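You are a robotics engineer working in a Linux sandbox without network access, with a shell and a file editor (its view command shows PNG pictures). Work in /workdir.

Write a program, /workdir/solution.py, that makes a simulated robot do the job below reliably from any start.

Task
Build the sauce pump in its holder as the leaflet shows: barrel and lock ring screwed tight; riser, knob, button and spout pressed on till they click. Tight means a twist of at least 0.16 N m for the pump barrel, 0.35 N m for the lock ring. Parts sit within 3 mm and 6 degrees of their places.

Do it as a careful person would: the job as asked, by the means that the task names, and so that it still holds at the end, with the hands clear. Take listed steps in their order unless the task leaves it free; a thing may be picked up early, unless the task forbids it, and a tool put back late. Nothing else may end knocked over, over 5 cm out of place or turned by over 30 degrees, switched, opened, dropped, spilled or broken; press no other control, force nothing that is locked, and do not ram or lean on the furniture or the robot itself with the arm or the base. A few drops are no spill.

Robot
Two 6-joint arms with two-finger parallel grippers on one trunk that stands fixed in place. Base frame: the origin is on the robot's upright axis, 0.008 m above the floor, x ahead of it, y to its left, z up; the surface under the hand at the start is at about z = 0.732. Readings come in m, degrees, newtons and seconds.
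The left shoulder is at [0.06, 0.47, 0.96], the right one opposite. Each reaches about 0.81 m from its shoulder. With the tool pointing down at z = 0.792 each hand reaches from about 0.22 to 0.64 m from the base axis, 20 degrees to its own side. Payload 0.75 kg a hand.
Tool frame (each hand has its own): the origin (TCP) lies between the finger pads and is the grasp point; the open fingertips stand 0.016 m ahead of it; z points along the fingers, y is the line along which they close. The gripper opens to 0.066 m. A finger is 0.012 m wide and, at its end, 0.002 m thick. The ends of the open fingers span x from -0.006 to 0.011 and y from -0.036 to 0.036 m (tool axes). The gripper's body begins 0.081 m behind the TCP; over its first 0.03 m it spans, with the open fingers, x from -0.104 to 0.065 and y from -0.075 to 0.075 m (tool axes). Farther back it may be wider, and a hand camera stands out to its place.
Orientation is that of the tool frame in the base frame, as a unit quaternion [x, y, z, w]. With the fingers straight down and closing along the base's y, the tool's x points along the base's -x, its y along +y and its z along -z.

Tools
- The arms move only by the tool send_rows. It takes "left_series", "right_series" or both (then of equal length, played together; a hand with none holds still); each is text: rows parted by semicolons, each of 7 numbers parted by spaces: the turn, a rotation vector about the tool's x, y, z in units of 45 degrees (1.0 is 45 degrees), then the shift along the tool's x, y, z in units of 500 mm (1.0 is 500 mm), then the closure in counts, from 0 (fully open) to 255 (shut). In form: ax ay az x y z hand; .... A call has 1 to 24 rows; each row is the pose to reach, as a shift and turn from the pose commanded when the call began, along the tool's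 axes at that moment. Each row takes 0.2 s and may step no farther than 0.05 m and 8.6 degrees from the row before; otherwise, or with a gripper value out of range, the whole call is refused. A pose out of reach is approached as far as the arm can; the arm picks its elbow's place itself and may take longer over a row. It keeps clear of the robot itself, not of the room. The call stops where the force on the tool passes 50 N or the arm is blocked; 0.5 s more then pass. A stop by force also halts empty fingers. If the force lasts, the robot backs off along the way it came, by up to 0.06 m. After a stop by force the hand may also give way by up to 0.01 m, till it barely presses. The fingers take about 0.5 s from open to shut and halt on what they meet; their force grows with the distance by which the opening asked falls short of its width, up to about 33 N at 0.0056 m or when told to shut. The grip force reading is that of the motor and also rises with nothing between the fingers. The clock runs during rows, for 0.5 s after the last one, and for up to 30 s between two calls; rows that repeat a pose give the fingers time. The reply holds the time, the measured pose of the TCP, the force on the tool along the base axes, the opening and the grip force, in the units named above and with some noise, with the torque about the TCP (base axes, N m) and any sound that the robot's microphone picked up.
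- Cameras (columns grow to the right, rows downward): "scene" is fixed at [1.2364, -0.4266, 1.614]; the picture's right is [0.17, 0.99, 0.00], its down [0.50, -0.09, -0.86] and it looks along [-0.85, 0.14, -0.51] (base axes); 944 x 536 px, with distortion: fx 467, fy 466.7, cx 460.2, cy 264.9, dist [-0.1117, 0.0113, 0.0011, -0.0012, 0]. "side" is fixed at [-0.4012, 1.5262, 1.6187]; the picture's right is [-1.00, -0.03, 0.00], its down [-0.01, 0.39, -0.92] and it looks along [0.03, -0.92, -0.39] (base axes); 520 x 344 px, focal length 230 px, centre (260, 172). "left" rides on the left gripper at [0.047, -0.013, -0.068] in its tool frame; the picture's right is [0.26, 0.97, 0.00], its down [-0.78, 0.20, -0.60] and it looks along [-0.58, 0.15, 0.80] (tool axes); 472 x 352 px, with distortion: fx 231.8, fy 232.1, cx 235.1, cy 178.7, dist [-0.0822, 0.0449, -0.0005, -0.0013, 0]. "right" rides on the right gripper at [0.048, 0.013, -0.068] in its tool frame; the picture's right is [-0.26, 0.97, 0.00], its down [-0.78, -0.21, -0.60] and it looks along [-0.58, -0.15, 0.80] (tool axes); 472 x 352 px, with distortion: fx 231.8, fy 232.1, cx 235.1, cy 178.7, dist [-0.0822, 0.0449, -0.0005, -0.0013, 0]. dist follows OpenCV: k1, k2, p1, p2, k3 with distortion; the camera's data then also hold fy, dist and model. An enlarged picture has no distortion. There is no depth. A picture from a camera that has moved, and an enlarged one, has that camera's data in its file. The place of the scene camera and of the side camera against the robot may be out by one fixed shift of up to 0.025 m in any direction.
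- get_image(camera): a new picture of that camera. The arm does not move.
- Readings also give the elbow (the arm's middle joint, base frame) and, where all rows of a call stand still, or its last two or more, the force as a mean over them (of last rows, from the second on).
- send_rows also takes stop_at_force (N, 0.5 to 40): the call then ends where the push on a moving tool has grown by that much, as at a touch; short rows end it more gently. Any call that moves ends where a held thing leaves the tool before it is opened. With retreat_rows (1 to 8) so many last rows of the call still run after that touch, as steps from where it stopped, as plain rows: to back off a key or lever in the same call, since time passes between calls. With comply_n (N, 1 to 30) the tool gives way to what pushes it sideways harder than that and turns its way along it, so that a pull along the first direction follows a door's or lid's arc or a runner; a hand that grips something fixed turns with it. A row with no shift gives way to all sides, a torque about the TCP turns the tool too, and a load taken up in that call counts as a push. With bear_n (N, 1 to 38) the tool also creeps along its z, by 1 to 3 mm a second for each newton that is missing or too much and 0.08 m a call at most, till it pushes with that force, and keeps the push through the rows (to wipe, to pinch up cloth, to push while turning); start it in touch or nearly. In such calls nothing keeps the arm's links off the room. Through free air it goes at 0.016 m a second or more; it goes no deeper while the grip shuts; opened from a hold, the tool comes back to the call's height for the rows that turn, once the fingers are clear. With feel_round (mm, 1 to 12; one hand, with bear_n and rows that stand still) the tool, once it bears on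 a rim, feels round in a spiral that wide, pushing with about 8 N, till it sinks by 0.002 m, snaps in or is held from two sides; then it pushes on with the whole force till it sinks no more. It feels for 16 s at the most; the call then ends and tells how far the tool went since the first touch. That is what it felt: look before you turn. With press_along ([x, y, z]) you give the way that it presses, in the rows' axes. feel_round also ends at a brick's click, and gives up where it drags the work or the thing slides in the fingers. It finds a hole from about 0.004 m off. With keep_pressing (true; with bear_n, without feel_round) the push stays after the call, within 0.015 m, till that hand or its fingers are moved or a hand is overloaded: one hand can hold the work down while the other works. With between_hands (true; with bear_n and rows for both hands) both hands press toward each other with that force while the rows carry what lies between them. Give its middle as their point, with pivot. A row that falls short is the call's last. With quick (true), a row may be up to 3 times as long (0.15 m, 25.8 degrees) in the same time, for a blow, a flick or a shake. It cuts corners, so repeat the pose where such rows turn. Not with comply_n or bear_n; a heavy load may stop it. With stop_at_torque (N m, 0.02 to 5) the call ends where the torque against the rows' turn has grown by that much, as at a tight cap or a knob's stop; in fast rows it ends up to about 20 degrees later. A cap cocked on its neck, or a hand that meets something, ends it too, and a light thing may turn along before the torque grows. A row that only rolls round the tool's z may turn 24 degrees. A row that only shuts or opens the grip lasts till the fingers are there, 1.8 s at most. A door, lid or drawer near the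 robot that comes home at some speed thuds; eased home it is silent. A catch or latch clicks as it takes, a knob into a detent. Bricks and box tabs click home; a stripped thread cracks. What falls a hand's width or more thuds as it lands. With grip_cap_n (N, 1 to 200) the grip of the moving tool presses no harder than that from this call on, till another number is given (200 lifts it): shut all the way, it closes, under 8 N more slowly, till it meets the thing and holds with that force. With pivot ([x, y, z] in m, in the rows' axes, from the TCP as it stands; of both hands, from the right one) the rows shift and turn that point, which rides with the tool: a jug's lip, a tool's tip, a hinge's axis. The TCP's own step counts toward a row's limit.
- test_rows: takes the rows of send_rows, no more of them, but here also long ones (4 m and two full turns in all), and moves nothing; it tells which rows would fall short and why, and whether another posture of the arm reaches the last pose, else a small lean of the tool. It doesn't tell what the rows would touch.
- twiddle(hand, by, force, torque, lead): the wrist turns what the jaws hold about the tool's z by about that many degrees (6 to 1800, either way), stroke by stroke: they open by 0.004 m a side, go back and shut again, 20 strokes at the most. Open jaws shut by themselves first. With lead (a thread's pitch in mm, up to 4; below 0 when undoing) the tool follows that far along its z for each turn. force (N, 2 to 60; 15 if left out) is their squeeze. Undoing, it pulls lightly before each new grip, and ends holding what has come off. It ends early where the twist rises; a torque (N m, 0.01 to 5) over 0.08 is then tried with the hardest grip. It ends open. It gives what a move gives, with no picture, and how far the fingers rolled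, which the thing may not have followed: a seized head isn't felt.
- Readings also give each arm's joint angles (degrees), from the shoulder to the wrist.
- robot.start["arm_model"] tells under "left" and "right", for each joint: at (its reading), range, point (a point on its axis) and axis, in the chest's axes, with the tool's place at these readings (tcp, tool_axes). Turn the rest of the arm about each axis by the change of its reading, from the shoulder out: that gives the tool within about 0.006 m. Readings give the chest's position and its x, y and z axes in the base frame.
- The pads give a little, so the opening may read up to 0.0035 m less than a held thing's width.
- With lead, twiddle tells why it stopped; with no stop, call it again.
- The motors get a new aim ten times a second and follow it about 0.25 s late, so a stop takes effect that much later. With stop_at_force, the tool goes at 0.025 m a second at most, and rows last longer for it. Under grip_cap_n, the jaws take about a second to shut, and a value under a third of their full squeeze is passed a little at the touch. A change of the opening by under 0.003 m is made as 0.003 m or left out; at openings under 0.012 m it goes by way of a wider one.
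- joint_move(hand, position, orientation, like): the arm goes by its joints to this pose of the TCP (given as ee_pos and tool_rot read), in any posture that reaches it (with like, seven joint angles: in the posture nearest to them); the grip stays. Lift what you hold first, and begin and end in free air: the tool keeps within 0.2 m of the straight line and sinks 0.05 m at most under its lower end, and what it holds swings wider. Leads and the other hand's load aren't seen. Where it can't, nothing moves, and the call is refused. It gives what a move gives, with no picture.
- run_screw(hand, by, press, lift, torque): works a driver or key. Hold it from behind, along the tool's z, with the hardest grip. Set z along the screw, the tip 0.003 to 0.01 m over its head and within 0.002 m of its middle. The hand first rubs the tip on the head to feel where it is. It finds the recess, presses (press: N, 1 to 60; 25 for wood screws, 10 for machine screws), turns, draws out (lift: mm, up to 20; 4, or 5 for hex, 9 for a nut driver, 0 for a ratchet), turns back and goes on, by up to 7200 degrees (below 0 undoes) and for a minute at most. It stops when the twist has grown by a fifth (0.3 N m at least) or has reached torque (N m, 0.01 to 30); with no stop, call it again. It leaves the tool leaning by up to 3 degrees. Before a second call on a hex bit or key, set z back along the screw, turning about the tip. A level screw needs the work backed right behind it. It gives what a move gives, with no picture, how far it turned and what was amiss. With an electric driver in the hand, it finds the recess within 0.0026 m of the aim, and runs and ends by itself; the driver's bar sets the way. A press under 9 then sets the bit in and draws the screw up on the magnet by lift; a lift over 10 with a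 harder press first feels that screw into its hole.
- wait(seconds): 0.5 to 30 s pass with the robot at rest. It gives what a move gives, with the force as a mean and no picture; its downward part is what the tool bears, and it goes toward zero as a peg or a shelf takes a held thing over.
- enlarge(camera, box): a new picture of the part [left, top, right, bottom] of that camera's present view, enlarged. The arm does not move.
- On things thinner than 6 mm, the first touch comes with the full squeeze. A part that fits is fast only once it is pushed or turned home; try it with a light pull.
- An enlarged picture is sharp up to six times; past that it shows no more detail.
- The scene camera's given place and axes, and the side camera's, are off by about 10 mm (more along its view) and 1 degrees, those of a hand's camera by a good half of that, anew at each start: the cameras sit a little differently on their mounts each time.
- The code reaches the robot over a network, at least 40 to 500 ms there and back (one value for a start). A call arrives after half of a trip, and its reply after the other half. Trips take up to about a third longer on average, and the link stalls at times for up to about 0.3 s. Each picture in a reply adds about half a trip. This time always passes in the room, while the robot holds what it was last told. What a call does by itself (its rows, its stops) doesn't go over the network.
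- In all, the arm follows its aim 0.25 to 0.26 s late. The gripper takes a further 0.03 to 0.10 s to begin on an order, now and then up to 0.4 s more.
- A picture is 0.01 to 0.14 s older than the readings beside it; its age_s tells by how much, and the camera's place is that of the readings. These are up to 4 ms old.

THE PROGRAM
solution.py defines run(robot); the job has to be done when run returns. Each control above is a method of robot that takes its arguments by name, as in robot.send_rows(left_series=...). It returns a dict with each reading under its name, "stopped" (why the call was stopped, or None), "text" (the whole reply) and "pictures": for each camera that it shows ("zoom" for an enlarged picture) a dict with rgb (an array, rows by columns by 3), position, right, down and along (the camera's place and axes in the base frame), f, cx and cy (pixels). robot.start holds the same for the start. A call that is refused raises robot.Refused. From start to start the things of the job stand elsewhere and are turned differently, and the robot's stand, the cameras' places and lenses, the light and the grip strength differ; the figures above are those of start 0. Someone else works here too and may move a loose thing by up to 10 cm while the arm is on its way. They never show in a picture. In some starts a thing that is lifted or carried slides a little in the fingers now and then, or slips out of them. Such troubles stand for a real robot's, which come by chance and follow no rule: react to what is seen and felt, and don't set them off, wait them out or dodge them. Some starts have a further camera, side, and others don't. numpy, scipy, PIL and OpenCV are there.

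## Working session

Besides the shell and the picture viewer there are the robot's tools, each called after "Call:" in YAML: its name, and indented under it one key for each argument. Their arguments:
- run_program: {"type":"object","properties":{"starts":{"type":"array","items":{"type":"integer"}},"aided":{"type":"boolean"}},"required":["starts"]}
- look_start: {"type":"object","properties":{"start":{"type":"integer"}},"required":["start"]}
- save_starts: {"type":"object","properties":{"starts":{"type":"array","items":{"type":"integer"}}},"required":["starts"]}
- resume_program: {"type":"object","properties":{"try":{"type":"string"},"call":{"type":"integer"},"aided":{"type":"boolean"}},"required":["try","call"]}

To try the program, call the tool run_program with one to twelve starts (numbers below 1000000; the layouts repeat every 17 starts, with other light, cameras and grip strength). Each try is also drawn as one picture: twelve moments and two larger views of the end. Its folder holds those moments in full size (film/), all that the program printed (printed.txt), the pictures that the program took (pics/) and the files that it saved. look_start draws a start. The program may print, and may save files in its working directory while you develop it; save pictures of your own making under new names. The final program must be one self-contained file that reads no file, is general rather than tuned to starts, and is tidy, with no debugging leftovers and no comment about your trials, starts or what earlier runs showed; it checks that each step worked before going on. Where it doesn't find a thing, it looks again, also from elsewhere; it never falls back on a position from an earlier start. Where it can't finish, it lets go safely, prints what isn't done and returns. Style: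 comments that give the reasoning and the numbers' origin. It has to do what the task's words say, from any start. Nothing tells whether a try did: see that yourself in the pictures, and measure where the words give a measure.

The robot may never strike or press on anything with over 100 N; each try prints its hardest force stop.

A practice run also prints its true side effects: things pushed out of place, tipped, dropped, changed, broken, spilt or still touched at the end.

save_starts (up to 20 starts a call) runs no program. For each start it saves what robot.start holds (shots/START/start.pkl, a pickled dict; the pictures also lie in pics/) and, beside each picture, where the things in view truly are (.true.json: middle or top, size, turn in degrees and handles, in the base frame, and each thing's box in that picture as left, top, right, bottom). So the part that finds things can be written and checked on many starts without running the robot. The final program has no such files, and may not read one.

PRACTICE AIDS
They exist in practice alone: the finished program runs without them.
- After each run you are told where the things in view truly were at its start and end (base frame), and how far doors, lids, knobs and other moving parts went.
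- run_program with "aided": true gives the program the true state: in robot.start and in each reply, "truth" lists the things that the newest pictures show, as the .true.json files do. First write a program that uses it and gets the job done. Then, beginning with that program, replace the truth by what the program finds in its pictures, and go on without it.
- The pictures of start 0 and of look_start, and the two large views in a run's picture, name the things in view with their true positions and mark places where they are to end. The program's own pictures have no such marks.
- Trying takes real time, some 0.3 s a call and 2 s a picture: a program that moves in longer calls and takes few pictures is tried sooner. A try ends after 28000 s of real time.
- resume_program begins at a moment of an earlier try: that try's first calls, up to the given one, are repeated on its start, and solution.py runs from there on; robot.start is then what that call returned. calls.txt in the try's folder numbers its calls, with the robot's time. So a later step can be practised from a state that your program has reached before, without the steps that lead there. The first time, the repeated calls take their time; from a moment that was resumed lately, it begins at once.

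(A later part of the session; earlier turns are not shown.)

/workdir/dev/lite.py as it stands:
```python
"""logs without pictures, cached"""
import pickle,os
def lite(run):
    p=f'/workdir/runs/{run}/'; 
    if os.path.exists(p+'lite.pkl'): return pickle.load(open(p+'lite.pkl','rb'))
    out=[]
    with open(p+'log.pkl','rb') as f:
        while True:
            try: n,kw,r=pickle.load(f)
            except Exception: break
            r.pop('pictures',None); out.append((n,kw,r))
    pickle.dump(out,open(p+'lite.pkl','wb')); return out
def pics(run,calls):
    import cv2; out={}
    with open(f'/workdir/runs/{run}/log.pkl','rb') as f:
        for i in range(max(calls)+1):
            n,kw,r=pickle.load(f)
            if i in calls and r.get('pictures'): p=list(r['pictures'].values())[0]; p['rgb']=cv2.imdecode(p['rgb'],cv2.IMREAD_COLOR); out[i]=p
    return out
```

```bash
cd /workdir && cat src/e_shapes.py src/b_arm.py
```

```text
# ---------------------------------------------------------------- shapes
# A shape tells how far a point lies from it (for collisions and hidden lines) and which lines a camera sees on it.
# Dimensions are given in millimetres.

def outline(*discs):
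    """Points and outward normals round the convex hull of discs (x, y, radius)."""
    discs = np.array(discs, float) * MM
    angles = np.radians(np.arange(0, 360, 0.25))
    normals = np.c_[np.cos(angles), np.sin(angles)]
    outermost = discs[np.argmax(normals @ discs[:, :2].T + discs[:, 2], axis=1)]
    return outermost[:, :2] + outermost[:, 2:] * normals, normals


def rectangle(long, wide):
    return [(x * long / 2, y * wide / 2, 0) for x in (-1, 1) for y in (-1, 1)]


class Swept:
    """A profile of (radius, height) corners swept round the z axis, or round a core given as a hull of discs.

    The profile runs outward, up and inward; one that begins and ends at radius 0 fills its core.
    """
    CELL = 0.2 * MM

    def __init__(self, profile, core=((0, 0, 0),), at=(0, 0, 0), rotation=np.eye(3)):
        self.corners = np.array(profile, float) * MM
        self.frame = pose(rotation, np.array(at) * MM)
        self.core, self.normals = outline(*core)
        self.round = len(core) == 1
        self.solid = self.corners[0, 0] == 0
        closed = self.corners.copy()
        if self.solid:
            closed = np.vstack([[-1, closed[0, 1]], closed, [-1, closed[-1, 1]]])
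        self.low, self.high = self.corners.min(0) - 5 * MM, self.corners.max(0) + 5 * MM
        grid = np.stack(np.meshgrid(*[np.arange(a, b + self.CELL, self.CELL) for a, b in zip(self.low, self.high)],
                                    indexing="ij"), -1)
        nearest, crossings = np.inf, 0
        for a, b in zip(closed, np.roll(closed, -1, axis=0)):
            offset = grid - a
            share = np.clip(offset @ unit(b - a) / max(length(b - a), 1e-9), 0, 1)
            nearest = np.minimum(nearest, np.linalg.norm(offset - share[..., None] * (b - a), axis=-1))
            left = offset[..., 1] * (b - a)[0] > offset[..., 0] * (b - a)[1]
            crossings += ((a[1] > grid[..., 1]) != (b[1] > grid[..., 1])) & (left == (b[1] > a[1]))
        self.field = np.where(crossings % 2, -nearest, nearest)
        self.points = apply(self.frame, np.vstack([self.ring(r, z, 2 * MM)[0] for r, z in self.corners]))

    def depth(self, points):
        local = (points - self.frame[:3, 3]) @ self.frame[:3, :3]
        if self.round:
            radius = np.hypot(local[..., 0], local[..., 1])
        else:
            normals = self.normals[::20]
            radius = (local[..., :2] @ normals.T - (self.core[::20] * normals).sum(1)).max(-1)
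        r, z = np.clip(radius, self.low[0], self.high[0]), np.clip(local[..., 2], self.low[1], self.high[1])
        near = self.field[((r - self.low[0]) / self.CELL + 0.5).astype(int),
                          ((z - self.low[1]) / self.CELL + 0.5).astype(int)]
        return near + np.hypot(np.maximum(radius - r, 0 if self.solid else r - radius), local[..., 2] - z)

    def ring(self, radius, height, step):
        """Evenly spaced points, with tangents, on the line that one corner of the profile draws."""
        path = self.core + max(radius, 0.01 * MM) * self.normals
        path = np.vstack([path, path[:1]])
        run = np.r_[0, np.cumsum(np.linalg.norm(np.diff(path, axis=0), axis=1))]
        count = int(run[-1] / step) + 1
        marks = (np.arange(count) + 0.5) * run[-1] / count
        turn = np.interp(marks, run, np.linspace(0, 2 * np.pi, len(run)))
        return (np.c_[np.interp(marks, run, path[:, 0]), np.interp(marks, run, path[:, 1]), np.full(count, height)],
                np.c_[-np.sin(turn), np.cos(turn), np.zeros(count)])

    def lines(self, eye, step):
        """Points and tangents of the corners' rings, and of the outlines where the faces turn away from the eye."""
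        eye = (eye - self.frame[:3, 3]) @ self.frame[:3, :3]
        found = [self.ring(r, z, step) for r, z in self.corners if r > 0]
        out = ((eye[:2] - self.core) * self.normals).sum(1)
        for a, b in zip(self.corners, np.roll(self.corners, -1, axis=0)):
            if abs(b[1] - a[1]) < 0.5 * step or a[0] == b[0] == 0:
                continue
            facing = (b[1] - a[1]) * (out - a[0]) - (b[0] - a[0]) * (eye[2] - a[1]) > 0
            count = int(length(b - a) / step) + 1
            for k in np.nonzero(facing != np.roll(facing, 1))[0]:
                start, end = (np.r_[self.core[k] + r * self.normals[k], z] for r, z in (a, b))
                found.append((start + np.outer((np.arange(count) + 0.5) / count, end - start),
                              np.tile(unit(end - start), (count, 1))))
        points, tangents = (np.vstack(column) for column in zip(*found))
        return apply(self.frame, points), tangents @ self.frame[:3, :3].T


class Wire:
    """All points within a radius of a path: a bent tube or, if the path is one point, a ball."""

    def __init__(self, path, radius):
        path, self.radius = np.array(path, float) * MM, radius * MM
        run = np.r_[0, np.cumsum(np.linalg.norm(np.diff(path, axis=0), axis=1))]
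        marks = np.linspace(0, run[-1], int(run[-1] / (0.5 * MM)) + 1)
        self.path = np.stack([np.interp(marks, run, column) for column in path.T], -1)
        self.tree = cKDTree(self.path)
        ways = unit(np.array([way for way in np.ndindex(3, 3, 3) if way != (1, 1, 1)]) - 1.0)
        self.points = (self.path[::8, None] + self.radius * ways).reshape(-1, 3)

    def depth(self, points):
        return self.tree.query(points)[0] - self.radius

    def lines(self, eye, step):
        if len(self.path) == 1:
            sight = unit(self.path - eye)
            first = unit(np.cross(sight, [0.6, 0.7, 0.1]))
            angles = np.arange(0, 2 * np.pi, step / self.radius)[:, None]
            middles, sides = self.path, np.cos(angles) * first + np.sin(angles) * np.cross(sight, first)
        else:
            # A thin tube gets more points than its length is worth, as it tells most about the turn of its part.
            every = slice(None, None, max(int(step / (1.2 * MM)), 1))
            middles, sight = np.tile(self.path[every], (2, 1)), np.tile(unit(self.path[every] - eye), (2, 1))
            ahead = np.gradient(self.path, axis=0)[every]
            sides = unit(np.cross(sight, np.vstack([ahead, -ahead])))
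        sine = self.radius / np.linalg.norm(middles - eye, axis=1, keepdims=True)
        return middles + self.radius * (sides * np.sqrt(1 - sine ** 2) - sight * sine), np.cross(sight, sides)


class Hull:
    """A convex solid, of which no lines are used."""

    def __init__(self, corners):
        self.points = np.array(corners, float) * MM
        self.faces = np.unique(ConvexHull(self.points).equations.round(6), axis=0)

    def depth(self, points):
        return (points @ self.faces[:, :3].T + self.faces[:, 3]).max(-1)


class Shape:
    """Solids, less cavities."""

    def __init__(self, *solids, cavities=()):
        self.solids, self.cavities = solids, cavities
        self.points = np.vstack([solid.points for solid in solids])
        self.middle = (self.points.min(0) + self.points.max(0)) / 2
        self.radius = np.linalg.norm(self.points - self.middle, axis=1).max()

    def depth(self, points):
        inner = np.min([solid.depth(points) for solid in self.solids], axis=0)
        return np.max([inner] + [-cavity.depth(points) for cavity in self.cavities], axis=0)

    @cached_property
    def skin(self):
        """Points spread over the surface, a few millimetres apart: random ones are slid onto it."""
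        spacing, chance = max(3 * MM, self.radius / 18), np.random.default_rng(0)
        points = chance.uniform(self.points.min(0) - 3 * MM, self.points.max(0) + 3 * MM, (12000, 3))
        for _ in range(3):
            slope = np.stack([self.depth(points + step) - self.depth(points - step) for step in 0.5 * MM * np.eye(3)], -1)
            points -= unit(slope) * self.depth(points)[:, None]
        points = np.vstack([self.points, points])
        points = points[np.abs(self.depth(points)) < 0.3 * MM]
        return points[np.unique(np.round(points / spacing), axis=0, return_index=True)[1]]

    def lines(self, eye, step):
        found = [piece.lines(eye, step) for piece in (*self.solids, *self.cavities)]
        points, tangents = (np.vstack(column) for column in zip(*found))
        keep = np.abs(self.depth(points)) < 0.25 * MM
        return points[keep], tangents[keep]

    def hides(self, points, eye):
        """Whether the shape stands between these points and the eye, found by stepping along each sight line."""
        ways = unit(eye - points)
        nearest = ((self.middle - points) * ways).sum(1)
        half = self.radius ** 2 - ((points + nearest[:, None] * ways - self.middle) ** 2).sum(1)
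        half = np.sqrt(np.maximum(half, 0))
        gone = np.maximum(nearest - half, 0.8 * MM)
        end = np.minimum(nearest + half, np.linalg.norm(eye - points, axis=1))
        hidden, going = np.zeros(len(points), bool), np.nonzero(gone < end)[0]
        for count in range(60):
            if not len(going):
                break
            depth = self.depth(points[going] + gone[going, None] * ways[going])
            hidden[going] = depth < -0.2 * MM
            gone[going] += np.maximum(depth, (0.6 + 0.05 * count) * MM)
            going = going[~hidden[going] & (gone[going] < end[going])]
        return hidden


# ---------------------------------------------------------------- arms

# Link lengths and joint ranges as in robot.start["arm_model"], whose third joint is a dummy.
JOINTS = [0, 1, 3, 4, 5, 6]
UPPER_ARM = np.array([0.06, 0.0, 0.30])
FOREARM, HAND = 0.30, 0.1997
# The ranges are narrowed to stay clear of the stretched elbow and the straight wrist.
LOWEST = np.radians([-120, -70, 24, -110, 10, -173])
HIGHEST = np.radians([120, 69.7, 165, 110, 122, 173])
FULL_GAP = 0.066
STIFFNESS = np.array([150, 290, 370, 80, 135, 18])  # N m a radian, measured against the fixed holder
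EASE = (0.5, 0.33, 0.22, 0.16, 0.12, 0.09, 0.06, 0.03, 0)
HEAVY = 1.3  # kg m: from this moment on the shoulder's motor lifts only slowly, and from about 1.45 not at all


def levers(q):
    """How far out from the shoulder the elbow, the wrist and the TCP are."""
    _, shoulder, elbow, forearm, wrist, _ = np.moveaxis(q, -1, 0)
    out, up = np.sin(shoulder + elbow), np.cos(shoulder + elbow)
    return np.cumsum([UPPER_ARM[0] * np.cos(shoulder) + UPPER_ARM[2] * np.sin(shoulder), FOREARM * out,
                      HAND * (np.cos(wrist) * out + np.sin(wrist) * np.cos(forearm) * up)], axis=0)


def burden(q, load):
    """The moment on the shoulder, with the arm's own mass lumped at these three points."""
    return np.tensordot([0.8, 1.0, 0.45 + load], levers(q), 1)


def dragged(run):
    """The signed share of its drag that each joint has built up in turning so far one way. A bending elbow takes longest."""
    return np.clip(run / np.radians([0.15, 0.15, 1.5 if run[2] < 0 else 0.3, 0.15, 0.15, 0.15]), -1, 1)


class Arm:
    """One arm. Poses and joints given to it are true ones: its calibration turns them into the motors' terms."""

    def __init__(self, robot, name):
        self.robot, self.name = robot, name
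        self.side = 1 if name == "left" else -1
        self.shoulder = np.array([0.06, 0.47 * self.side, 0.96])
        self.gain, self.offset = np.ones(6), np.zeros(6)
        self.closure = self.snaps = self.load = 0
        self.read(robot.start)
        self.aim, self.doubt, self.stickiness = self.motors.copy(), np.full(6, 8.0), np.ones(6)
        self.given_mount = inverse(self.forward(self.motors)) @ given_place(robot.start["pictures"][name])
        self.mount = self.given_mount
        self.lens = robot.start["pictures"][name]

    def chain(self, q):
        """The tool's pose, and a point on each joint's axis and its direction. The left arm mirrors the right."""
        s = -self.side
        r = rot([0, 0, s * q[0]])
        axes = [s * UP, r[:, 1], r[:, 1]]
        r = r @ rot([0, q[1], 0])
        elbow = self.shoulder + r @ UPPER_ARM
        r = r @ rot([0, q[2] - np.pi / 2, 0])
        wrist = elbow + FOREARM * r[:, 0]
        axes.append(s * r[:, 0])
        r = r @ rot([s * q[3], 0, 0])
        axes.append(r[:, 1])
        r = r @ rot([0, q[4], 0])
        axes.append(s * r[:, 0])
        r = r @ rot([s * q[5], 0, 0])
        tool = pose(np.column_stack([-r[:, 2], r[:, 1], r[:, 0]]), wrist + HAND * r[:, 0])
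        return tool, np.array([self.shoulder, self.shoulder, elbow, wrist, wrist, wrist]), np.array(axes)

    def forward(self, q):
        return self.chain(q)[0]

    def solve(self, tools):
        """Joints (elbow up, wrist bent down) for one pose or a stack of them, and whether the arm can take them."""
        tools = np.asarray(tools)
        reach = tools[..., :3, 3] - HAND * tools[..., :3, 2] - self.shoulder
        heading = np.arctan2(reach[..., 1], reach[..., 0])
        out, span = np.hypot(reach[..., 0], reach[..., 1]), np.linalg.norm(reach, axis=-1)
        upper, crank = length(UPPER_ARM), np.arctan2(UPPER_ARM[0], UPPER_ARM[2])
        bend = np.arccos(np.clip((span ** 2 - upper ** 2 - FOREARM ** 2) / (2 * upper * FOREARM), -1, 1))
        rise = np.arctan2(FOREARM * np.sin(bend), upper + FOREARM * np.cos(bend))
        q1, q2 = np.arctan2(out, reach[..., 2]) - rise - crank, bend + crank
        pitch = q1 + q2 - np.pi / 2
        along = np.stack([np.cos(heading) * np.cos(pitch), np.sin(heading) * np.cos(pitch), -np.sin(pitch)], -1)
        across = np.stack([-np.sin(heading), np.cos(heading), 0 * heading], -1)
        normal = np.cross(along, across)
        x, y, z = (tools[..., :3, k] for k in range(3))
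        q3 = np.arctan2((z * across).sum(-1), -(z * normal).sum(-1))
        q4 = np.arccos(np.clip((z * along).sum(-1), -1, 1))
        q5 = np.arctan2((y * along).sum(-1), -(x * along).sum(-1))
        s = -self.side
        q = np.stack([s * heading, q1, q2, s * q3, q4, s * q5], -1)
        return q, self.clear_of_body(tools) & (self.overshoot(q) < 0)

    def clear_of_body(self, tools):
        """The robot keeps the hands this far from the platform that it stands on, and from the shoulder's post."""
        x, y, z = np.moveaxis(tools[..., :3, :3] @ HAND_CORNERS.T + tools[..., :3, 3:], -2, 0)
        return (((x > 0.21) | (z > 0.845)) & (np.hypot(x - self.shoulder[0], y - self.shoulder[1]) > 0.1)).all(-1)

    def overshoot(self, q):
        """How far a posture lies beyond the joints' ranges."""
        return np.maximum(self.actual(LOWEST) - q, q - self.actual(HIGHEST)).max(-1)

    def reaches(self, tools):
        return bool(np.all(self.solve(tools)[1]))

    def postures(self, tools):
        """Joints for poses that were planned to be in range, and may since have shifted a little."""
        q = self.solve(tools)[0]
        if np.any(self.overshoot(q) > np.radians(5)):
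            raise Trouble("the arm does not reach there")
        return q

    def inward(self, point):
        return unit((self.shoulder - point) * [1, 1, 0])

    def actual(self, motors):
        return motors * self.gain + self.offset

    def as_read(self, q):
        return (np.asarray(q) - self.offset) / self.gain

    @property
    def q(self):
        return self.actual(self.motors)

    @property
    def tool(self):
        return self.forward(self.q)

    def read(self, reply):
        """Take in a reply. The joints read to 0.1 degrees only, so the TCP's place (0.1 mm) sharpens them."""
        self.reply = reply
        coarse = np.radians(np.array(reply[self.name + "_joint angles"])[JOINTS])
        tool, points, axes = self.chain(coarse)
        lever = np.cross(axes, tool[:3, 3] - points).T
        miss = np.array(reply[self.name + "_ee_pos"]) - tool[:3, 3]
        self.motors = coarse + lever.T @ np.linalg.solve(lever @ lever.T + 0.02 * np.eye(3), miss)
        self.gap = reply[self.name + "_finger_gap"]
        self.force = np.array(reply[self.name + "_ft_force"])
        self.moment = np.array(reply[self.name + "_moment"])
        self.snaps += any(sound in str(reply.get("heard")) for sound in ("snap", "click"))

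    def friction(self, q):
        """How far each joint sags beyond its aim, and how far friction makes it drag behind.

        Measured on both arms. The shoulder's figures grow with the wrist's distance and with the load.
        """
        reach = levers(q) @ [0, 1, 1.05 * self.load]
        return (np.radians([0, 2.4 * reach + 0.13, 0.4 + 0.55 * self.load, 0, 0, 0]),
                np.radians([0.16, 1.2 * reach + 0.52, 0.35, 0.17, 0.2, 0.2]) * self.stickiness)

    def steps(self, start, end):
        """Aims from start to end, halved until each is within what a row may step."""
        shift, turn = distance(self.forward(start), self.forward(end))
        if shift < 0.048 and turn < 8.3:
            return [end]
        return self.steps(start, (start + end) / 2) + self.steps((start + end) / 2, end)

    def send(self, aims):
        """Play aims as rows."""
        rows = [row for start, end in zip([self.aim, *aims], aims) for row in self.steps(start, end)]
        for first in range(0, len(rows), 24):
            origin, text = inverse(self.forward(self.aim)), []
            for aim in rows[first:first + 24]:
                step = origin @ self.forward(aim)
                numbers = np.r_[np.degrees(rotvec(step[:3, :3])) / 45, step[:3, 3] / 0.5]
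                text.append(" ".join(f"{n:.5f}" for n in numbers) + f" {self.closure}")
            self.aim = aim
            self.read(self.robot.send_rows(**{self.name + "_series": ";".join(text)}))
            if self.reply["stopped"]:
                self.aim, self.doubt = self.motors.copy(), np.full(6, 8.0)
                if "left the tool" in self.reply["stopped"]:
                    raise Lost("it slipped out of the fingers")
                raise Trouble("the arm met something")
            if "out of reach" in self.reply["text"]:
                self.aim, self.doubt = self.motors - self.friction(self.motors)[0], np.full(6, 8.0)
                raise Trouble("the arm does not reach there")

    def lead(self, path):
        """Aims that take the joints through postures against their friction, and how far each last turns one way."""
        aims, last, run = [], self.motors, np.zeros(6)
        for q in self.as_read(path):
            sag, drag = self.friction(q)
            step = np.where(np.abs(q - last) > np.radians(0.03), q - last, 0)
            last, run = last + step, np.where(step * run < 0, 0, run) + step
            aims.append(q - sag + drag * dragged(run))
        return aims, run

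    def paced(self, path):
        """The path in steps that the shoulder keeps up with; if it falls far behind, the robot stops as if blocked."""
        result = [self.q]
        for q in path:
            pace = np.radians(max(18 * (HEAVY - burden(q, self.load)), 0.35))
            result.extend(np.linspace(result[-1], q, int(max(result[-1][1] - q[1], 0) / pace) + 2)[1:])
        return result[1:]

    def follow(self, path, ease=False):
        """Go through postures in free air."""
        path = self.paced(path)
        aims, run = self.lead(path)
        step = path[-1] - (path[-2] if len(path) > 1 else self.q)
        # Ending in tiny steps halves the scatter. After a fast end the wrist needs a little longer to arrive.
        tail = EASE if ease else [0] * int(min(1 + np.degrees(np.abs(step).max()) / 2, 3))
        self.send(aims[:-1] + [aims[-1] - share * step for share in tail])
        self.learn(dragged(run), np.abs(np.degrees(run)) > ([0.6, 0.04, 0.04, 0.6, 0.6, 0.6] if ease else 0.6))

    def bear(self, tools, force, point=(0, 0, 0)):
        """Go through poses in touch with the work, pushing a point of the tool down.

        Each joint is wound up by its own share of the load. Aiming lower instead would also push the work sideways.
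        """
        path = self.postures(tools)
        aims = self.lead(path)[0]
        for aim, q in zip(aims, path):
            tool, joints, axes = self.chain(q)
            torques = -force * np.cross(axes, apply(tool, point) - joints)[:, 2]
            if force:
                sag, drag = self.friction(q)
                aim[1] = self.as_read(q)[1] - sag[1] + drag[1]
            aim += torques / STIFFNESS
        self.send(aims)

    def learn(self, ways, moved):
        """Correct the aim and the friction: a joint that was just moved one way trails by exactly its drag."""
        sag, drag = self.friction(self.motors)
        lead = self.motors - sag - self.aim
        miss = np.where(moved, lead + ways * drag, lead - np.clip(lead, -drag, drag))
        gain = self.doubt / (self.doubt + 1)
        self.aim = self.aim + gain * miss
        self.stickiness = np.clip(self.stickiness * (1 - 0.15 * (1 - gain) * moved * ways * miss / drag), 0.5, 1.6)
        self.doubt = np.where(moved, self.doubt * (1 - gain) + 0.25, self.doubt)

    def line(self, start, goal, step=0.03):
        shift, turn = distance(start, goal)
        count = int(max(shift / step, turn / 7)) + 1
        return self.postures([between(start, goal, (k + 1) / count) for k in range(count)])

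    def arc(self, start, goal, step=0.04):
        """Postures from start to goal with all joints turning evenly, which never leaves their ranges."""
        coarse = [self.forward(start + (goal - start) * k / 8) for k in range(9)]
        shift, turn = np.max([distance(a, b) for a, b in zip(coarse, coarse[1:])], axis=0) * 8
        count = int(max(shift / step, turn / 7.5)) + 1
        return np.array([start + (goal - start) * (k + 1) / count for k in range(count)])

    def move(self, goal, step=0.03):
        self.follow(self.line(self.tool, goal, step))

    def settle(self, goal, way, tolerance, point=(0, 0, 0), tries=5):
        """Come to a pose along a way, and come again while a point of the tool misses by more than tolerance.

        Each move lands about a millimetre off by chance, and a small correction would not overcome the friction.
        """
        path = self.line(self.tool, goal, 5 * MM)
        for _ in range(tries):
            self.follow(path, True)
            miss = apply(self.tool, point) - apply(goal, point)
            log("  settle", miss / MM)
            if length(miss - 0.5 * (miss @ way) * way) < tolerance:
                return
            if length(miss) > 8 * MM and self.force[2] > 12:
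                break
            path, tolerance = self.solve([shifted(goal, -back * MM * way) for back in (12, 12, 7, 3, 0)])[0], 1.15 * tolerance
        if length(miss) > 8 * MM:
            raise Trouble("the hand does not get there")

    def want_gap(self, gap):
        self.closure = int(round(255 * (1 - np.clip(gap / FULL_GAP, 0, 1))))

    def set_gap(self, gap):
        self.want_gap(gap)
        self.send([self.aim])

    def picture(self):
        return View(self.robot.get_image(camera=self.name)["pictures"][self.name], self)

    def close_up(self, points, margin=1.15):
        """An enlarged picture that just holds these points, or a plain one if they are spread widely."""
        plain = View(self.lens, self, self.motors)
        pixels, size = plain.project(points), np.array(plain.rgb.shape[1::-1])
        low, high = np.clip(pixels.min(0), 0, size), np.clip(pixels.max(0), 0, size)
        half = size / 2 * max(margin * np.max((high - low) / size), 1 / 6)
        if half[0] > 0.42 * size[0]:
            return self.picture()
        middle = np.clip((low + high) / 2, half, size - half)
        box = [int(round(n)) for n in np.r_[middle - half, middle + half]]
        return View(self.robot.enlarge(camera=self.name, box=box)["pictures"]["zoom"], self)
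```

```bash
cd /workdir && cat dev/f.sh dev/prelude.py dev/exp_all.py dev/go.sh dev/final.py; ls runs | tail -30 | tr '\n' ' '; ls runs/045_start60
```

```text
f () 
{ 
    grep -v "settle\| gap \|stock \|plan \|checkp" runs/$1/log.txt | awk -v a=$2 -v b=$3 '{n=substr($1,2)+0} n>=a&&n<=b' | cut -c1-${4:-240}
}


import sys,time,pickle,glob
sys.path.insert(0,'/workdir/dev')
import rec
from rec import Rec
np.set_printoptions(linewidth=200,suppress=True,precision=2)
def _log(*a):
    with open('log.txt','a') as f: print(f'[{REC.calls}]',*a,file=f)
builtins.LOG=_log
def begin(robot,state=None):
    global REC
    REC=Rec(robot)
    if state is None: return Bench(REC)
    S=rec.load_state(glob.glob('/workdir/runs/'+state)[0],globals(),REC); REC.calls=S['calls']; REC.truth=S['truth']
    for a in S['b'].arms:
        a.snaps=0
        if not hasattr(a,'doubt'): a.doubt,a.stickiness=np.full(6,8.),np.ones(6)
    return S['b']
def checkpoint(b,name='state'):
    for t in b.things:
        t.views=t.views[-4:]
        for v in t.views: v.__dict__.pop('edges',None)
    rec.save_state(dict(b=b,truth=REC.truth,calls=REC.calls),name+'.pkl',globals()); log('checkpoint',name)
def true(name): return [(x['centre'],x['yaw'],x['tilt'],x['foot_top_z']) for x in REC.latest if name in x['name']]
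def one(b,k,n=0): return [t for t in b.things if t.kind is k][n]
def fmt(P): return f'{P[:3,3]*1e3} {np.degrees(rotvec(P[:3,:3]))}'
def miss(a,T): return f'{(a.tool[:3,3]-T[:3,3])*1e3} {np.degrees(rotvec(a.tool[:3,:3]@T[:3,:3].T))}'
def extra(a): return ' | '.join(l for l in a.reply['text'].split('\n') if not l.startswith(('left_','right_','chest','time_s','head','stops so')) and 'joints allow' not in l)
def show(b,a,name): 
    import cv2; cv2.imwrite(name+'.png',a.picture().rgb[...,::-1])
_tr=[]
def trace(b=None,P=None):
    if b is None:
        log(' path',' '.join(_tr)); _tr.clear(); return
    a=b.working; d=((a.tool@b.grip)[:3,3]-P[:3,3])*1e3
    _tr.append(f'({d[0]:.1f} {d[1]:.1f} {d[2]:.1f} F{a.force[2]:.0f}){extra(a)}')
import traceback
RESUME=None
def run(robot):
    t0=time.process_time(); b=begin(robot,RESUME and RESUME[0]); k=RESUME[1] if RESUME else -1; b.__dict__.setdefault('origin',None)
    try:
        if not RESUME: take_stock(b); checkpoint(b,'stock')
        if not hasattr(b,'pump'): b.pump=Pump(b)
        for k in range(max(k,0),len(STEPS)):
            log('STEP',k,STEPS[k].kind.name); carry_out(b,b.pump,STEPS[k]); checkpoint(b,f's{k}')
        k='all'; withdraw(b)
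    except Exception as e:
        log(traceback.format_exc()); print('STOP',k,repr(e))
        try: withdraw(b)
        except Exception as e: log(traceback.format_exc())
    log('END',k,'cpu',round(time.process_time()-t0),'sim',REC.now)
#!/bin/bash
# dev/go.sh            -> full run;  dev/go.sh 040_start17 s3 -> resume after checkpoint s3 (prints the call number)
cd /workdir
if [ -z "$1" ]; then python3 dev/build.py dev/exp_all.py; exit; fi
n=$([ "$2" = stock ] && echo 0 || echo $(( ${2#s} + 1 )))
sed "s|^RESUME=None|RESUME=('$1/$2.pkl',$n)|" dev/exp_all.py > tmp/exp_res.py; python3 dev/build.py tmp/exp_res.py
grep "checkpoint $2$" runs/$1/log.txt
"""python3 dev/final.py: the sources less the development lines -> solution.py"""
import glob,re,ast,builtins,symtable
src=''.join(open(f).read() for f in sorted(glob.glob('/workdir/src/*.py')))
src=''.join(l for l in src.splitlines(True) if not re.match(r'\s*(if [^:]*: )?(log|trace|_tr\.append)\(',l))
top=symtable.symtable(src,'s','exec'); have={s.get_name() for s in top.get_symbols() if s.is_assigned() or s.is_imported() or s.is_namespace()}
used=set()
def walk(t):
    for s in t.get_symbols():
        if s.is_referenced() and (s.is_global() or t is top): used.add(s.get_name())
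        if t is not top and t.get_type()=='function' and s.is_assigned() and not s.is_referenced() and s.get_name()!='_' and not any(s.get_name() in [x.get_name() for x in c.get_symbols()] for c in t.get_children()): print('unused local',t.get_name(),s.get_name())
    for c in t.get_children(): walk(c)
walk(top)
print('undefined',used-have-set(dir(builtins)),'unused',have-used-{'run'},'lines',src.count('\n'),'longest',max(map(len,src.splitlines())))
open('/workdir/solution.py','w').write(src)
041_start36 041_start37 041_start38 042_start35 042_start36 042_start37 042_start38 043_start38 044_start39 044_start40 044_start41 044_start42 044_start43 044_start44 044_start45 044_start46 044_start47 044_start48 044_start53 044_start55 045_start49 045_start50 045_start51 045_start52 045_start54 045_start57 045_start58 045_start59 045_start60 045_start73 calls.txt
film
film.png
lite.pkl
log.pkl
log.txt
pics
printed.txt
s0.pkl
s1.pkl
s10.pkl
s11.pkl
s12.pkl
s13.pkl
s14.pkl
s2.pkl
s3.pkl
s4.pkl
s5.pkl
s6.pkl
s7.pkl
s8.pkl
s9.pkl
solution.py
stock.pkl
```

```bash
cd /workdir && cat dev/off.py dev/replay.py dev/ed.py; cat dev/judge.py
```

```text
"""offline: arms and views of a logged survey"""
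import sys,pickle,os,glob,json,time; sys.path.insert(0,'/workdir/dev')
from sol import *
from util import *
import rec
def raw(run):
    L=rec.load(run)
    class R: start=L[0][2]
    arms={n:Arm(R,n) for n in('left','right')}; views=[]
    for n,kw,r in L[1:]:
        if n=='send_rows':
            for a in arms.values(): a.read(r)
        if n=='get_image' and len(views)<32:
            a=arms[kw['camera']]; v=View(r['pictures'][a.name],a); v.before=a.motors.copy(); v.age=r['pictures'][a.name].get('age_s'); v.truth=r.get('truth',[]); views.append(v)
    return list(arms.values()),views,L
def survey(run):
    arms,views,L=raw(run); c=run+'/cal.pkl'
    if not os.path.exists(c):
        t,m=calibrate(arms,views,0.738); pickle.dump((t,[(a.offset,a.mount) for a in arms]),open(c,'wb'))
    t,cal=pickle.load(open(c,'rb'))
    for a,(o,m) in zip(arms,cal): a.offset,a.mount=o,m
    for v in views: v.locate()
    truth={}
    for v in views:
        for x in v.truth: 
            if not any(n==x['name'] and length(np.array(c)-x['centre'])<.012 for n,c in truth): truth[(x['name'],tuple(x['centre']))]=x
    return arms,views,t,list(truth.values())
def chart(run,views,t):
    f=run+'/chart.pkl'
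    if not os.path.exists(f):
        d=Chart(views,t,(.18,-.75),(.86,.72)); d.views=None; del d.edges; pickle.dump(d,open(f,'wb'))
    c=pickle.load(open(f,'rb')); c.views=views; return c
def state(run,name='state.pkl'):
    import sol
    class U(pickle.Unpickler):
        def persistent_load(s,k): return {**rec._names(vars(sol)),'robot':None}[k]
    return U(open(f'{run}/{name}','rb')).load()
def overlay(v,things,hiders=(),scale=1,g=0.7,cols=((0,255,255),(255,0,255),(255,255,0))):
    im=cv2.resize(gam(v.rgb,g),None,fx=scale,fy=scale,interpolation=cv2.INTER_CUBIC)
    for (sh,P),c in zip(things,cols*9):
        for p in Sighting(v,sh,P,[np.eye(4)],hiders).pixels: cv2.circle(im,tuple(np.round(((p+0.5)*scale-0.5)*8).astype(int)),8,c,-1,cv2.LINE_AA,3)
    return im
"""dev/replay.py RUN call call ...: replays the run's own program on its log, saves the bench before the call after each as at<call>.pkl"""
import sys,time,re,os,builtins,pickle,cv2; sys.path.insert(0,'/workdir/dev')
import rec
class Done(BaseException): pass
class Fake(rec.Rec):
    class Refused(Exception): pass
    def __init__(s,p,first,last,hook):
        s.f=open(p+'/log.pkl','rb'); s.calls=-1; s.last=last; s.hook=hook; s.latest=[]; s.now=0
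        while s.calls<first: n,s.start=s.next(s.calls==first-1)
    def next(s,decode=True):
        n,k,r=pickle.load(s.f); s.calls+=1; s.latest=r.get('truth') or s.latest
        for pic in (r.get('pictures') or {}).values() if decode else (): pic['rgb']=cv2.imdecode(pic['rgb'],cv2.IMREAD_COLOR)
        return n,r
    def __getattr__(s,name):
        def f(**kw):
            s.hook(s.calls)
            if s.calls>=s.last: raise Done
            n,r=s.next(); assert n==name,(s.calls,n,name); return r
        return f
def replay(run,calls,patch=None,first=None):
    p='/workdir/runs/'+run; G={'__name__':'old'}; exec(open(p+'/solution.py').read(),G); builtins.LOG=lambda *a:None
    cps=[(int(m[1]),m[2]) for m in re.finditer(r'\[(\d+)\] checkpoint (\w+)',open(p+'/log.txt').read()) if int(m[1])<=(min(calls) if first is None else first)]
    def hook(n):
        if n in calls and not patch:
            for t in b.things:
                for v in t.views: v.__dict__.pop('edges',None)
            rec.save_state(dict(b=b,truth=R.latest,calls=n),f'{p}/at{n}.pkl',G)
    R=G['REC']=Fake(p,cps[-1][0] if cps else 0,max(calls),hook)
    if patch: patch(G,R)
    try:
        if cps: b=rec.load_state(f'{p}/{cps[-1][1]}.pkl',G,R)['b']; k=0 if cps[-1][1]=='stock' else int(cps[-1][1][1:])+1
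        else: b=G['Bench'](R); G['take_stock'](b); k=0
        if not hasattr(b,'pump'): b.pump=G['Pump'](b)
        for s in G['STEPS'][k:]: G['carry_out'](b,b.pump,s)
    except Done: pass
    except Exception as e: print(run,'replay ended',R.calls,repr(e))
if __name__=='__main__': replay(sys.argv[1],[int(a) for a in sys.argv[2:]])
def sub(p,*pairs):
    p='/workdir/src/'+p if '/' not in p else '/workdir/'+p; s=open(p).read()
    for a,b in pairs:
        if isinstance(a,tuple): i=s.index(a[0]); j=s.index(a[1],i) if a[1] else len(s); s=s[:i]+b+s[j:]
        else: assert a in s,(p,a); s=s.replace(a,b)
    open(p,'w').write(s)
"""dev/judge.py 045: last true pose of each part against its place (aided runs)"""
import sys,glob,os; sys.path.insert(0,'/workdir/dev')
import numpy as np
from lite import *
W={'valve block':[(28,22)],'valve ball':[(0,25),(66,25)],'pump barrel':[(0,77.5)],'riser pipe':[(66,81.5)],'return spring':[(0,49.5)],'piston':[(0,125)],'rod guide':[(0,130)],'pump lid':[(22,119)],'lock ring':[(0,126)],'portion ring':[(0,146.5),(0,155.5)],'pump knob':[(0,178.5)],'colour button':[(0,192.5)],'spout':[(87,136)]}
for p in sorted(glob.glob(f'/workdir/runs/{sys.argv[1]}*')):
    run=os.path.basename(p); L=lite(run); last={}; snaps=0
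    for n,k,r in L:
        snaps+='snap' in str(r.get('heard')); T={}
        for x in r.get('truth') or []: T.setdefault(x['name'],[]).append(x)
        last.update(T)
    tz=np.mean([x['foot_top_z'][0] for x in L[0][2]['truth'] if x['name'] in('valve block','piston','rod guide','lock ring','pump lid')])
    B=last['valve block'][0]; a=np.radians(B['yaw']); u=np.array([np.cos(a),np.sin(a),0]); o=np.r_[B['centre'][:2],tz]-.028*u; bad=[]
    for nm,ws in W.items():
        for x in last.get(nm,[]):
            e=min((np.array(x['centre'])-o-u*w[0]/1e3-[0,0,w[1]/1e3] for w in ws),key=np.linalg.norm)*1e3
            t=min(x['tilt'],180-x['tilt']) if nm in('return spring','portion ring') else 0 if 'ball' in nm else x['tilt']
            y=(x['yaw']-B['yaw']+180)%360-180 if nm in('spout','pump lid') else 0
            if np.linalg.norm(e)>2.6 or t>2 or abs(y)>3: bad.append(f'{nm} {e.round().astype(int).tolist()} t{t} y{y:.0f}')
    print(run,'snaps',snaps,bad[:4])
```

```bash
cd /workdir && . dev/f.sh; for s in 60 73 50; do echo == $s; a=$(grep "STEP 8 " runs/045_start$s/log.txt | tr -d '[]' | cut -d' ' -f1); b=$(grep "STEP 9 " runs/045_start$s/log.txt | tr -d '[]' | cut -d' ' -f1); f 045_start$s $a $b 520; done
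```

```text
== 60
[439]  after 0.58 [0.25 1.51 0.85] [ 0.02  0.15 -0.  ] [([0.459, -0.053, 0.861], 38.0, 0, [0.849, 0.873])]
[439] STEP 8 pump lid
[439] hold right lean 0 [ 0.33 -0.22  0.75] pick [ 42.  28. 117.   0.  35.  22.]
[443]  hover 0.59 [ 0.06 -2.03 -0.05] [-0.19 -0.    0.01]
[448]  in hand 0.64 [ 0.43  0.77 -0.33] [-0.57 -0.5   3.85] 0.002
[448] hold right lean 1 [ 0.39 -0.05  0.86] goal [ 52.  42.  64.  -1.  74. -25.]
[450]  in hand 0.52 [ 0.19 -0.19  0.3 ] [-0.11  0.03  0.14] 0.002
[450]  peek 0.84 0.06
[452]  mouth 0.57 [-1.35 -0.84  0.07]
[476]  path (0.8 0.4 65.8 F0) (0.7 0.7 63.0 F1) (0.1 -0.3 60.2 F-2) (0.6 0.0 56.9 F1) (0.5 1.3 56.2 F1) (-0.1 0.0 51.2 F0) (0.1 0.2 46.2 F1) (-0.0 0.2 43.0 F-1) (0.3 0.1 40.2 F1) (0.5 0.8 36.7 F1) (-0.5 -0.4 31.4 F-2) (0.3 -0.1 27.2 F1) (-0.3 -0.4 21.9 F-0) (0.6 1.0 19.2 F2) (1.0 0.4 17.2 F3) (0.3 1.2 15.1 F6) (0.1 0.8 14.1 F6) (0.0 0.8 15.0 F7) (0.5 1.1 14.1 F8) (0.4 1.4 14.8 F6) (0.3 1.4 14.5 F5)
[478]  path (0.5 1.2 15.8 F3) (-0.5 -0.2 11.3 F1)
[486]  path (0.5 0.4 7.6 F2) (0.6 0.4 6.0 F3) (0.7 0.4 5.4 F3) (-0.0 -0.4 3.2 F3) (0.8 0.6 1.8 F5) (1.2 1.0 0.6 F6) (1.2 1.1 0.8 F6) (1.1 1.0 0.8 F5)
[486]  release [([0.46, -0.073, 0.854], -92.0, 4, [0.839, 0.869])]
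[490]  after 0.49 [-0.48 -1.11 -1.24] [-2.13 -3.64  2.94] [([0.46, -0.073, 0.854], -92.0, 4, [0.84, 0.868])]
[490] STEP 9 lock ring
[490] hold left lean 28 [0.55 0.15 0.75] pick [ 41.  55.  66. -33.  49.  81.]
== 73
[496]  after 0.63 [0.51 0.05 0.31] [-0.09 -0.01 -0.  ] [([0.481, 0.093, 0.872], -139.0, 0, [0.86, 0.884])]
[496] STEP 8 pump lid
[496] hold left lean 10 [ 0.32 -0.06  0.76] pick [ 61.  61.  49.  10.  67. 107.]
[500]  hover 0.65 [-1.2   0.08  0.52] [-1.48  0.7   0.16]
[504]  in hand 0.61 [-1.39  0.4   0.36] [-1.1   0.26 -2.26] 0.002
[504] hold left lean 10 [0.45 0.13 0.87] goal [37. 39. 68. 10. 76. 63.]
[507]  in hand 0.54 [ 0.37 -0.08  0.25] [ 0.07 -0.48 -0.27] 0.002
[507]  peek 0.81 0.02
[509]  mouth 0.64 [0.74 1.03 0.12]
[530]  path (-1.1 0.8 55.4 F-6) (-0.5 0.2 49.4 F-4) (1.0 -1.7 47.2 F1) (-0.2 -0.4 39.3 F-2) (0.5 -0.9 35.4 F-2) (0.7 -0.7 31.6 F0) (-0.1 -0.1 25.0 F-0) (0.3 -1.4 19.9 F-0) (-0.1 -0.1 12.2 F-2) (1.7 -1.2 8.4 F-0) (1.0 -1.2 5.1 F1) (0.9 -1.3 2.7 F4) (1.1 -1.0 0.8 F5) (1.6 -1.0 0.9 F6) (1.4 -1.0 0.5 F4)
[530]  release [([0.482, 0.071, 0.866], -90.0, 5, [0.85, 0.881])]
[534]  after 0.51 [1.65 1.59 2.07] [ 1.1  -1.42 -1.24] [([0.483, 0.071, 0.865], -90.0, 5, [0.85, 0.88])]
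[534] STEP 9 lock ring
[534] hold left lean 9 [0.45 0.46 0.76] pick [  6.  30. 111. -14.  40. 100.]
== 50
[606]  after 0.54 [ 0.48 -0.42  0.32] [ 0.03 -0.45 -0.  ] [([0.484, 0.075, 0.87], -52.0, 0, [0.858, 0.882])]
[606] STEP 8 pump lid
[606] hold right lean 30 [ 0.39 -0.12  0.76] pick [ 59.  44.  88. -37.  55. -64.]
[610]  hover 0.68 [ 1.69 -0.04  0.67] [0.24 0.83 1.33]
[618]  in hand 0.67 [-0.17  1.24  0.27] [ 0.49  1.06 -0.04] 0.0023
[618] hold right lean 29 [0.42 0.04 0.87] goal [ 50.  46.  61.  22.  52. 132.]
[621]  in hand 0.6 [0.24 0.04 0.06] [ 0.69 -0.34  0.6 ] 0.0023
[621]  peek 0.84 0.02
[623]  mouth 0.59 [ 1.6   1.44 -0.83]
[646]  path (-1.2 -1.1 60.2 F-3) (-0.6 -1.1 53.5 F1) (0.5 -0.5 48.7 F0) (0.4 0.6 46.9 F1) (-0.2 -0.1 39.9 F-0) (-0.9 0.4 34.5 F1) (-0.4 0.7 29.3 F2) (-0.4 0.8 24.8 F2) (-0.5 0.6 20.7 F2) (-0.1 1.0 17.0 F2) (-0.7 -1.0 11.1 F1) (0.4 -0.3 6.4 F3) (-0.5 0.2 1.5 F1) (0.4 1.4 1.1 F3) (-0.4 0.8 -0.8 F2) (0.0 1.8 -1.1 F5) (-0.1 1.3 -1.5 F4)
[646]  release [([0.484, 0.055, 0.861], -92.0, 5, [0.847, 0.875])]
[650]  after 0.63 [-1.37 -1.91  1.09] [-1.67  0.12  1.76] [([0.483, 0.055, 0.859], -89.0, 0, [0.852, 0.866])]
[650] STEP 9 lock ring
[650] hold left lean 15 [0.33 0.32 0.76] pick [  23.   25.  121.   13.   46. -150.]
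```

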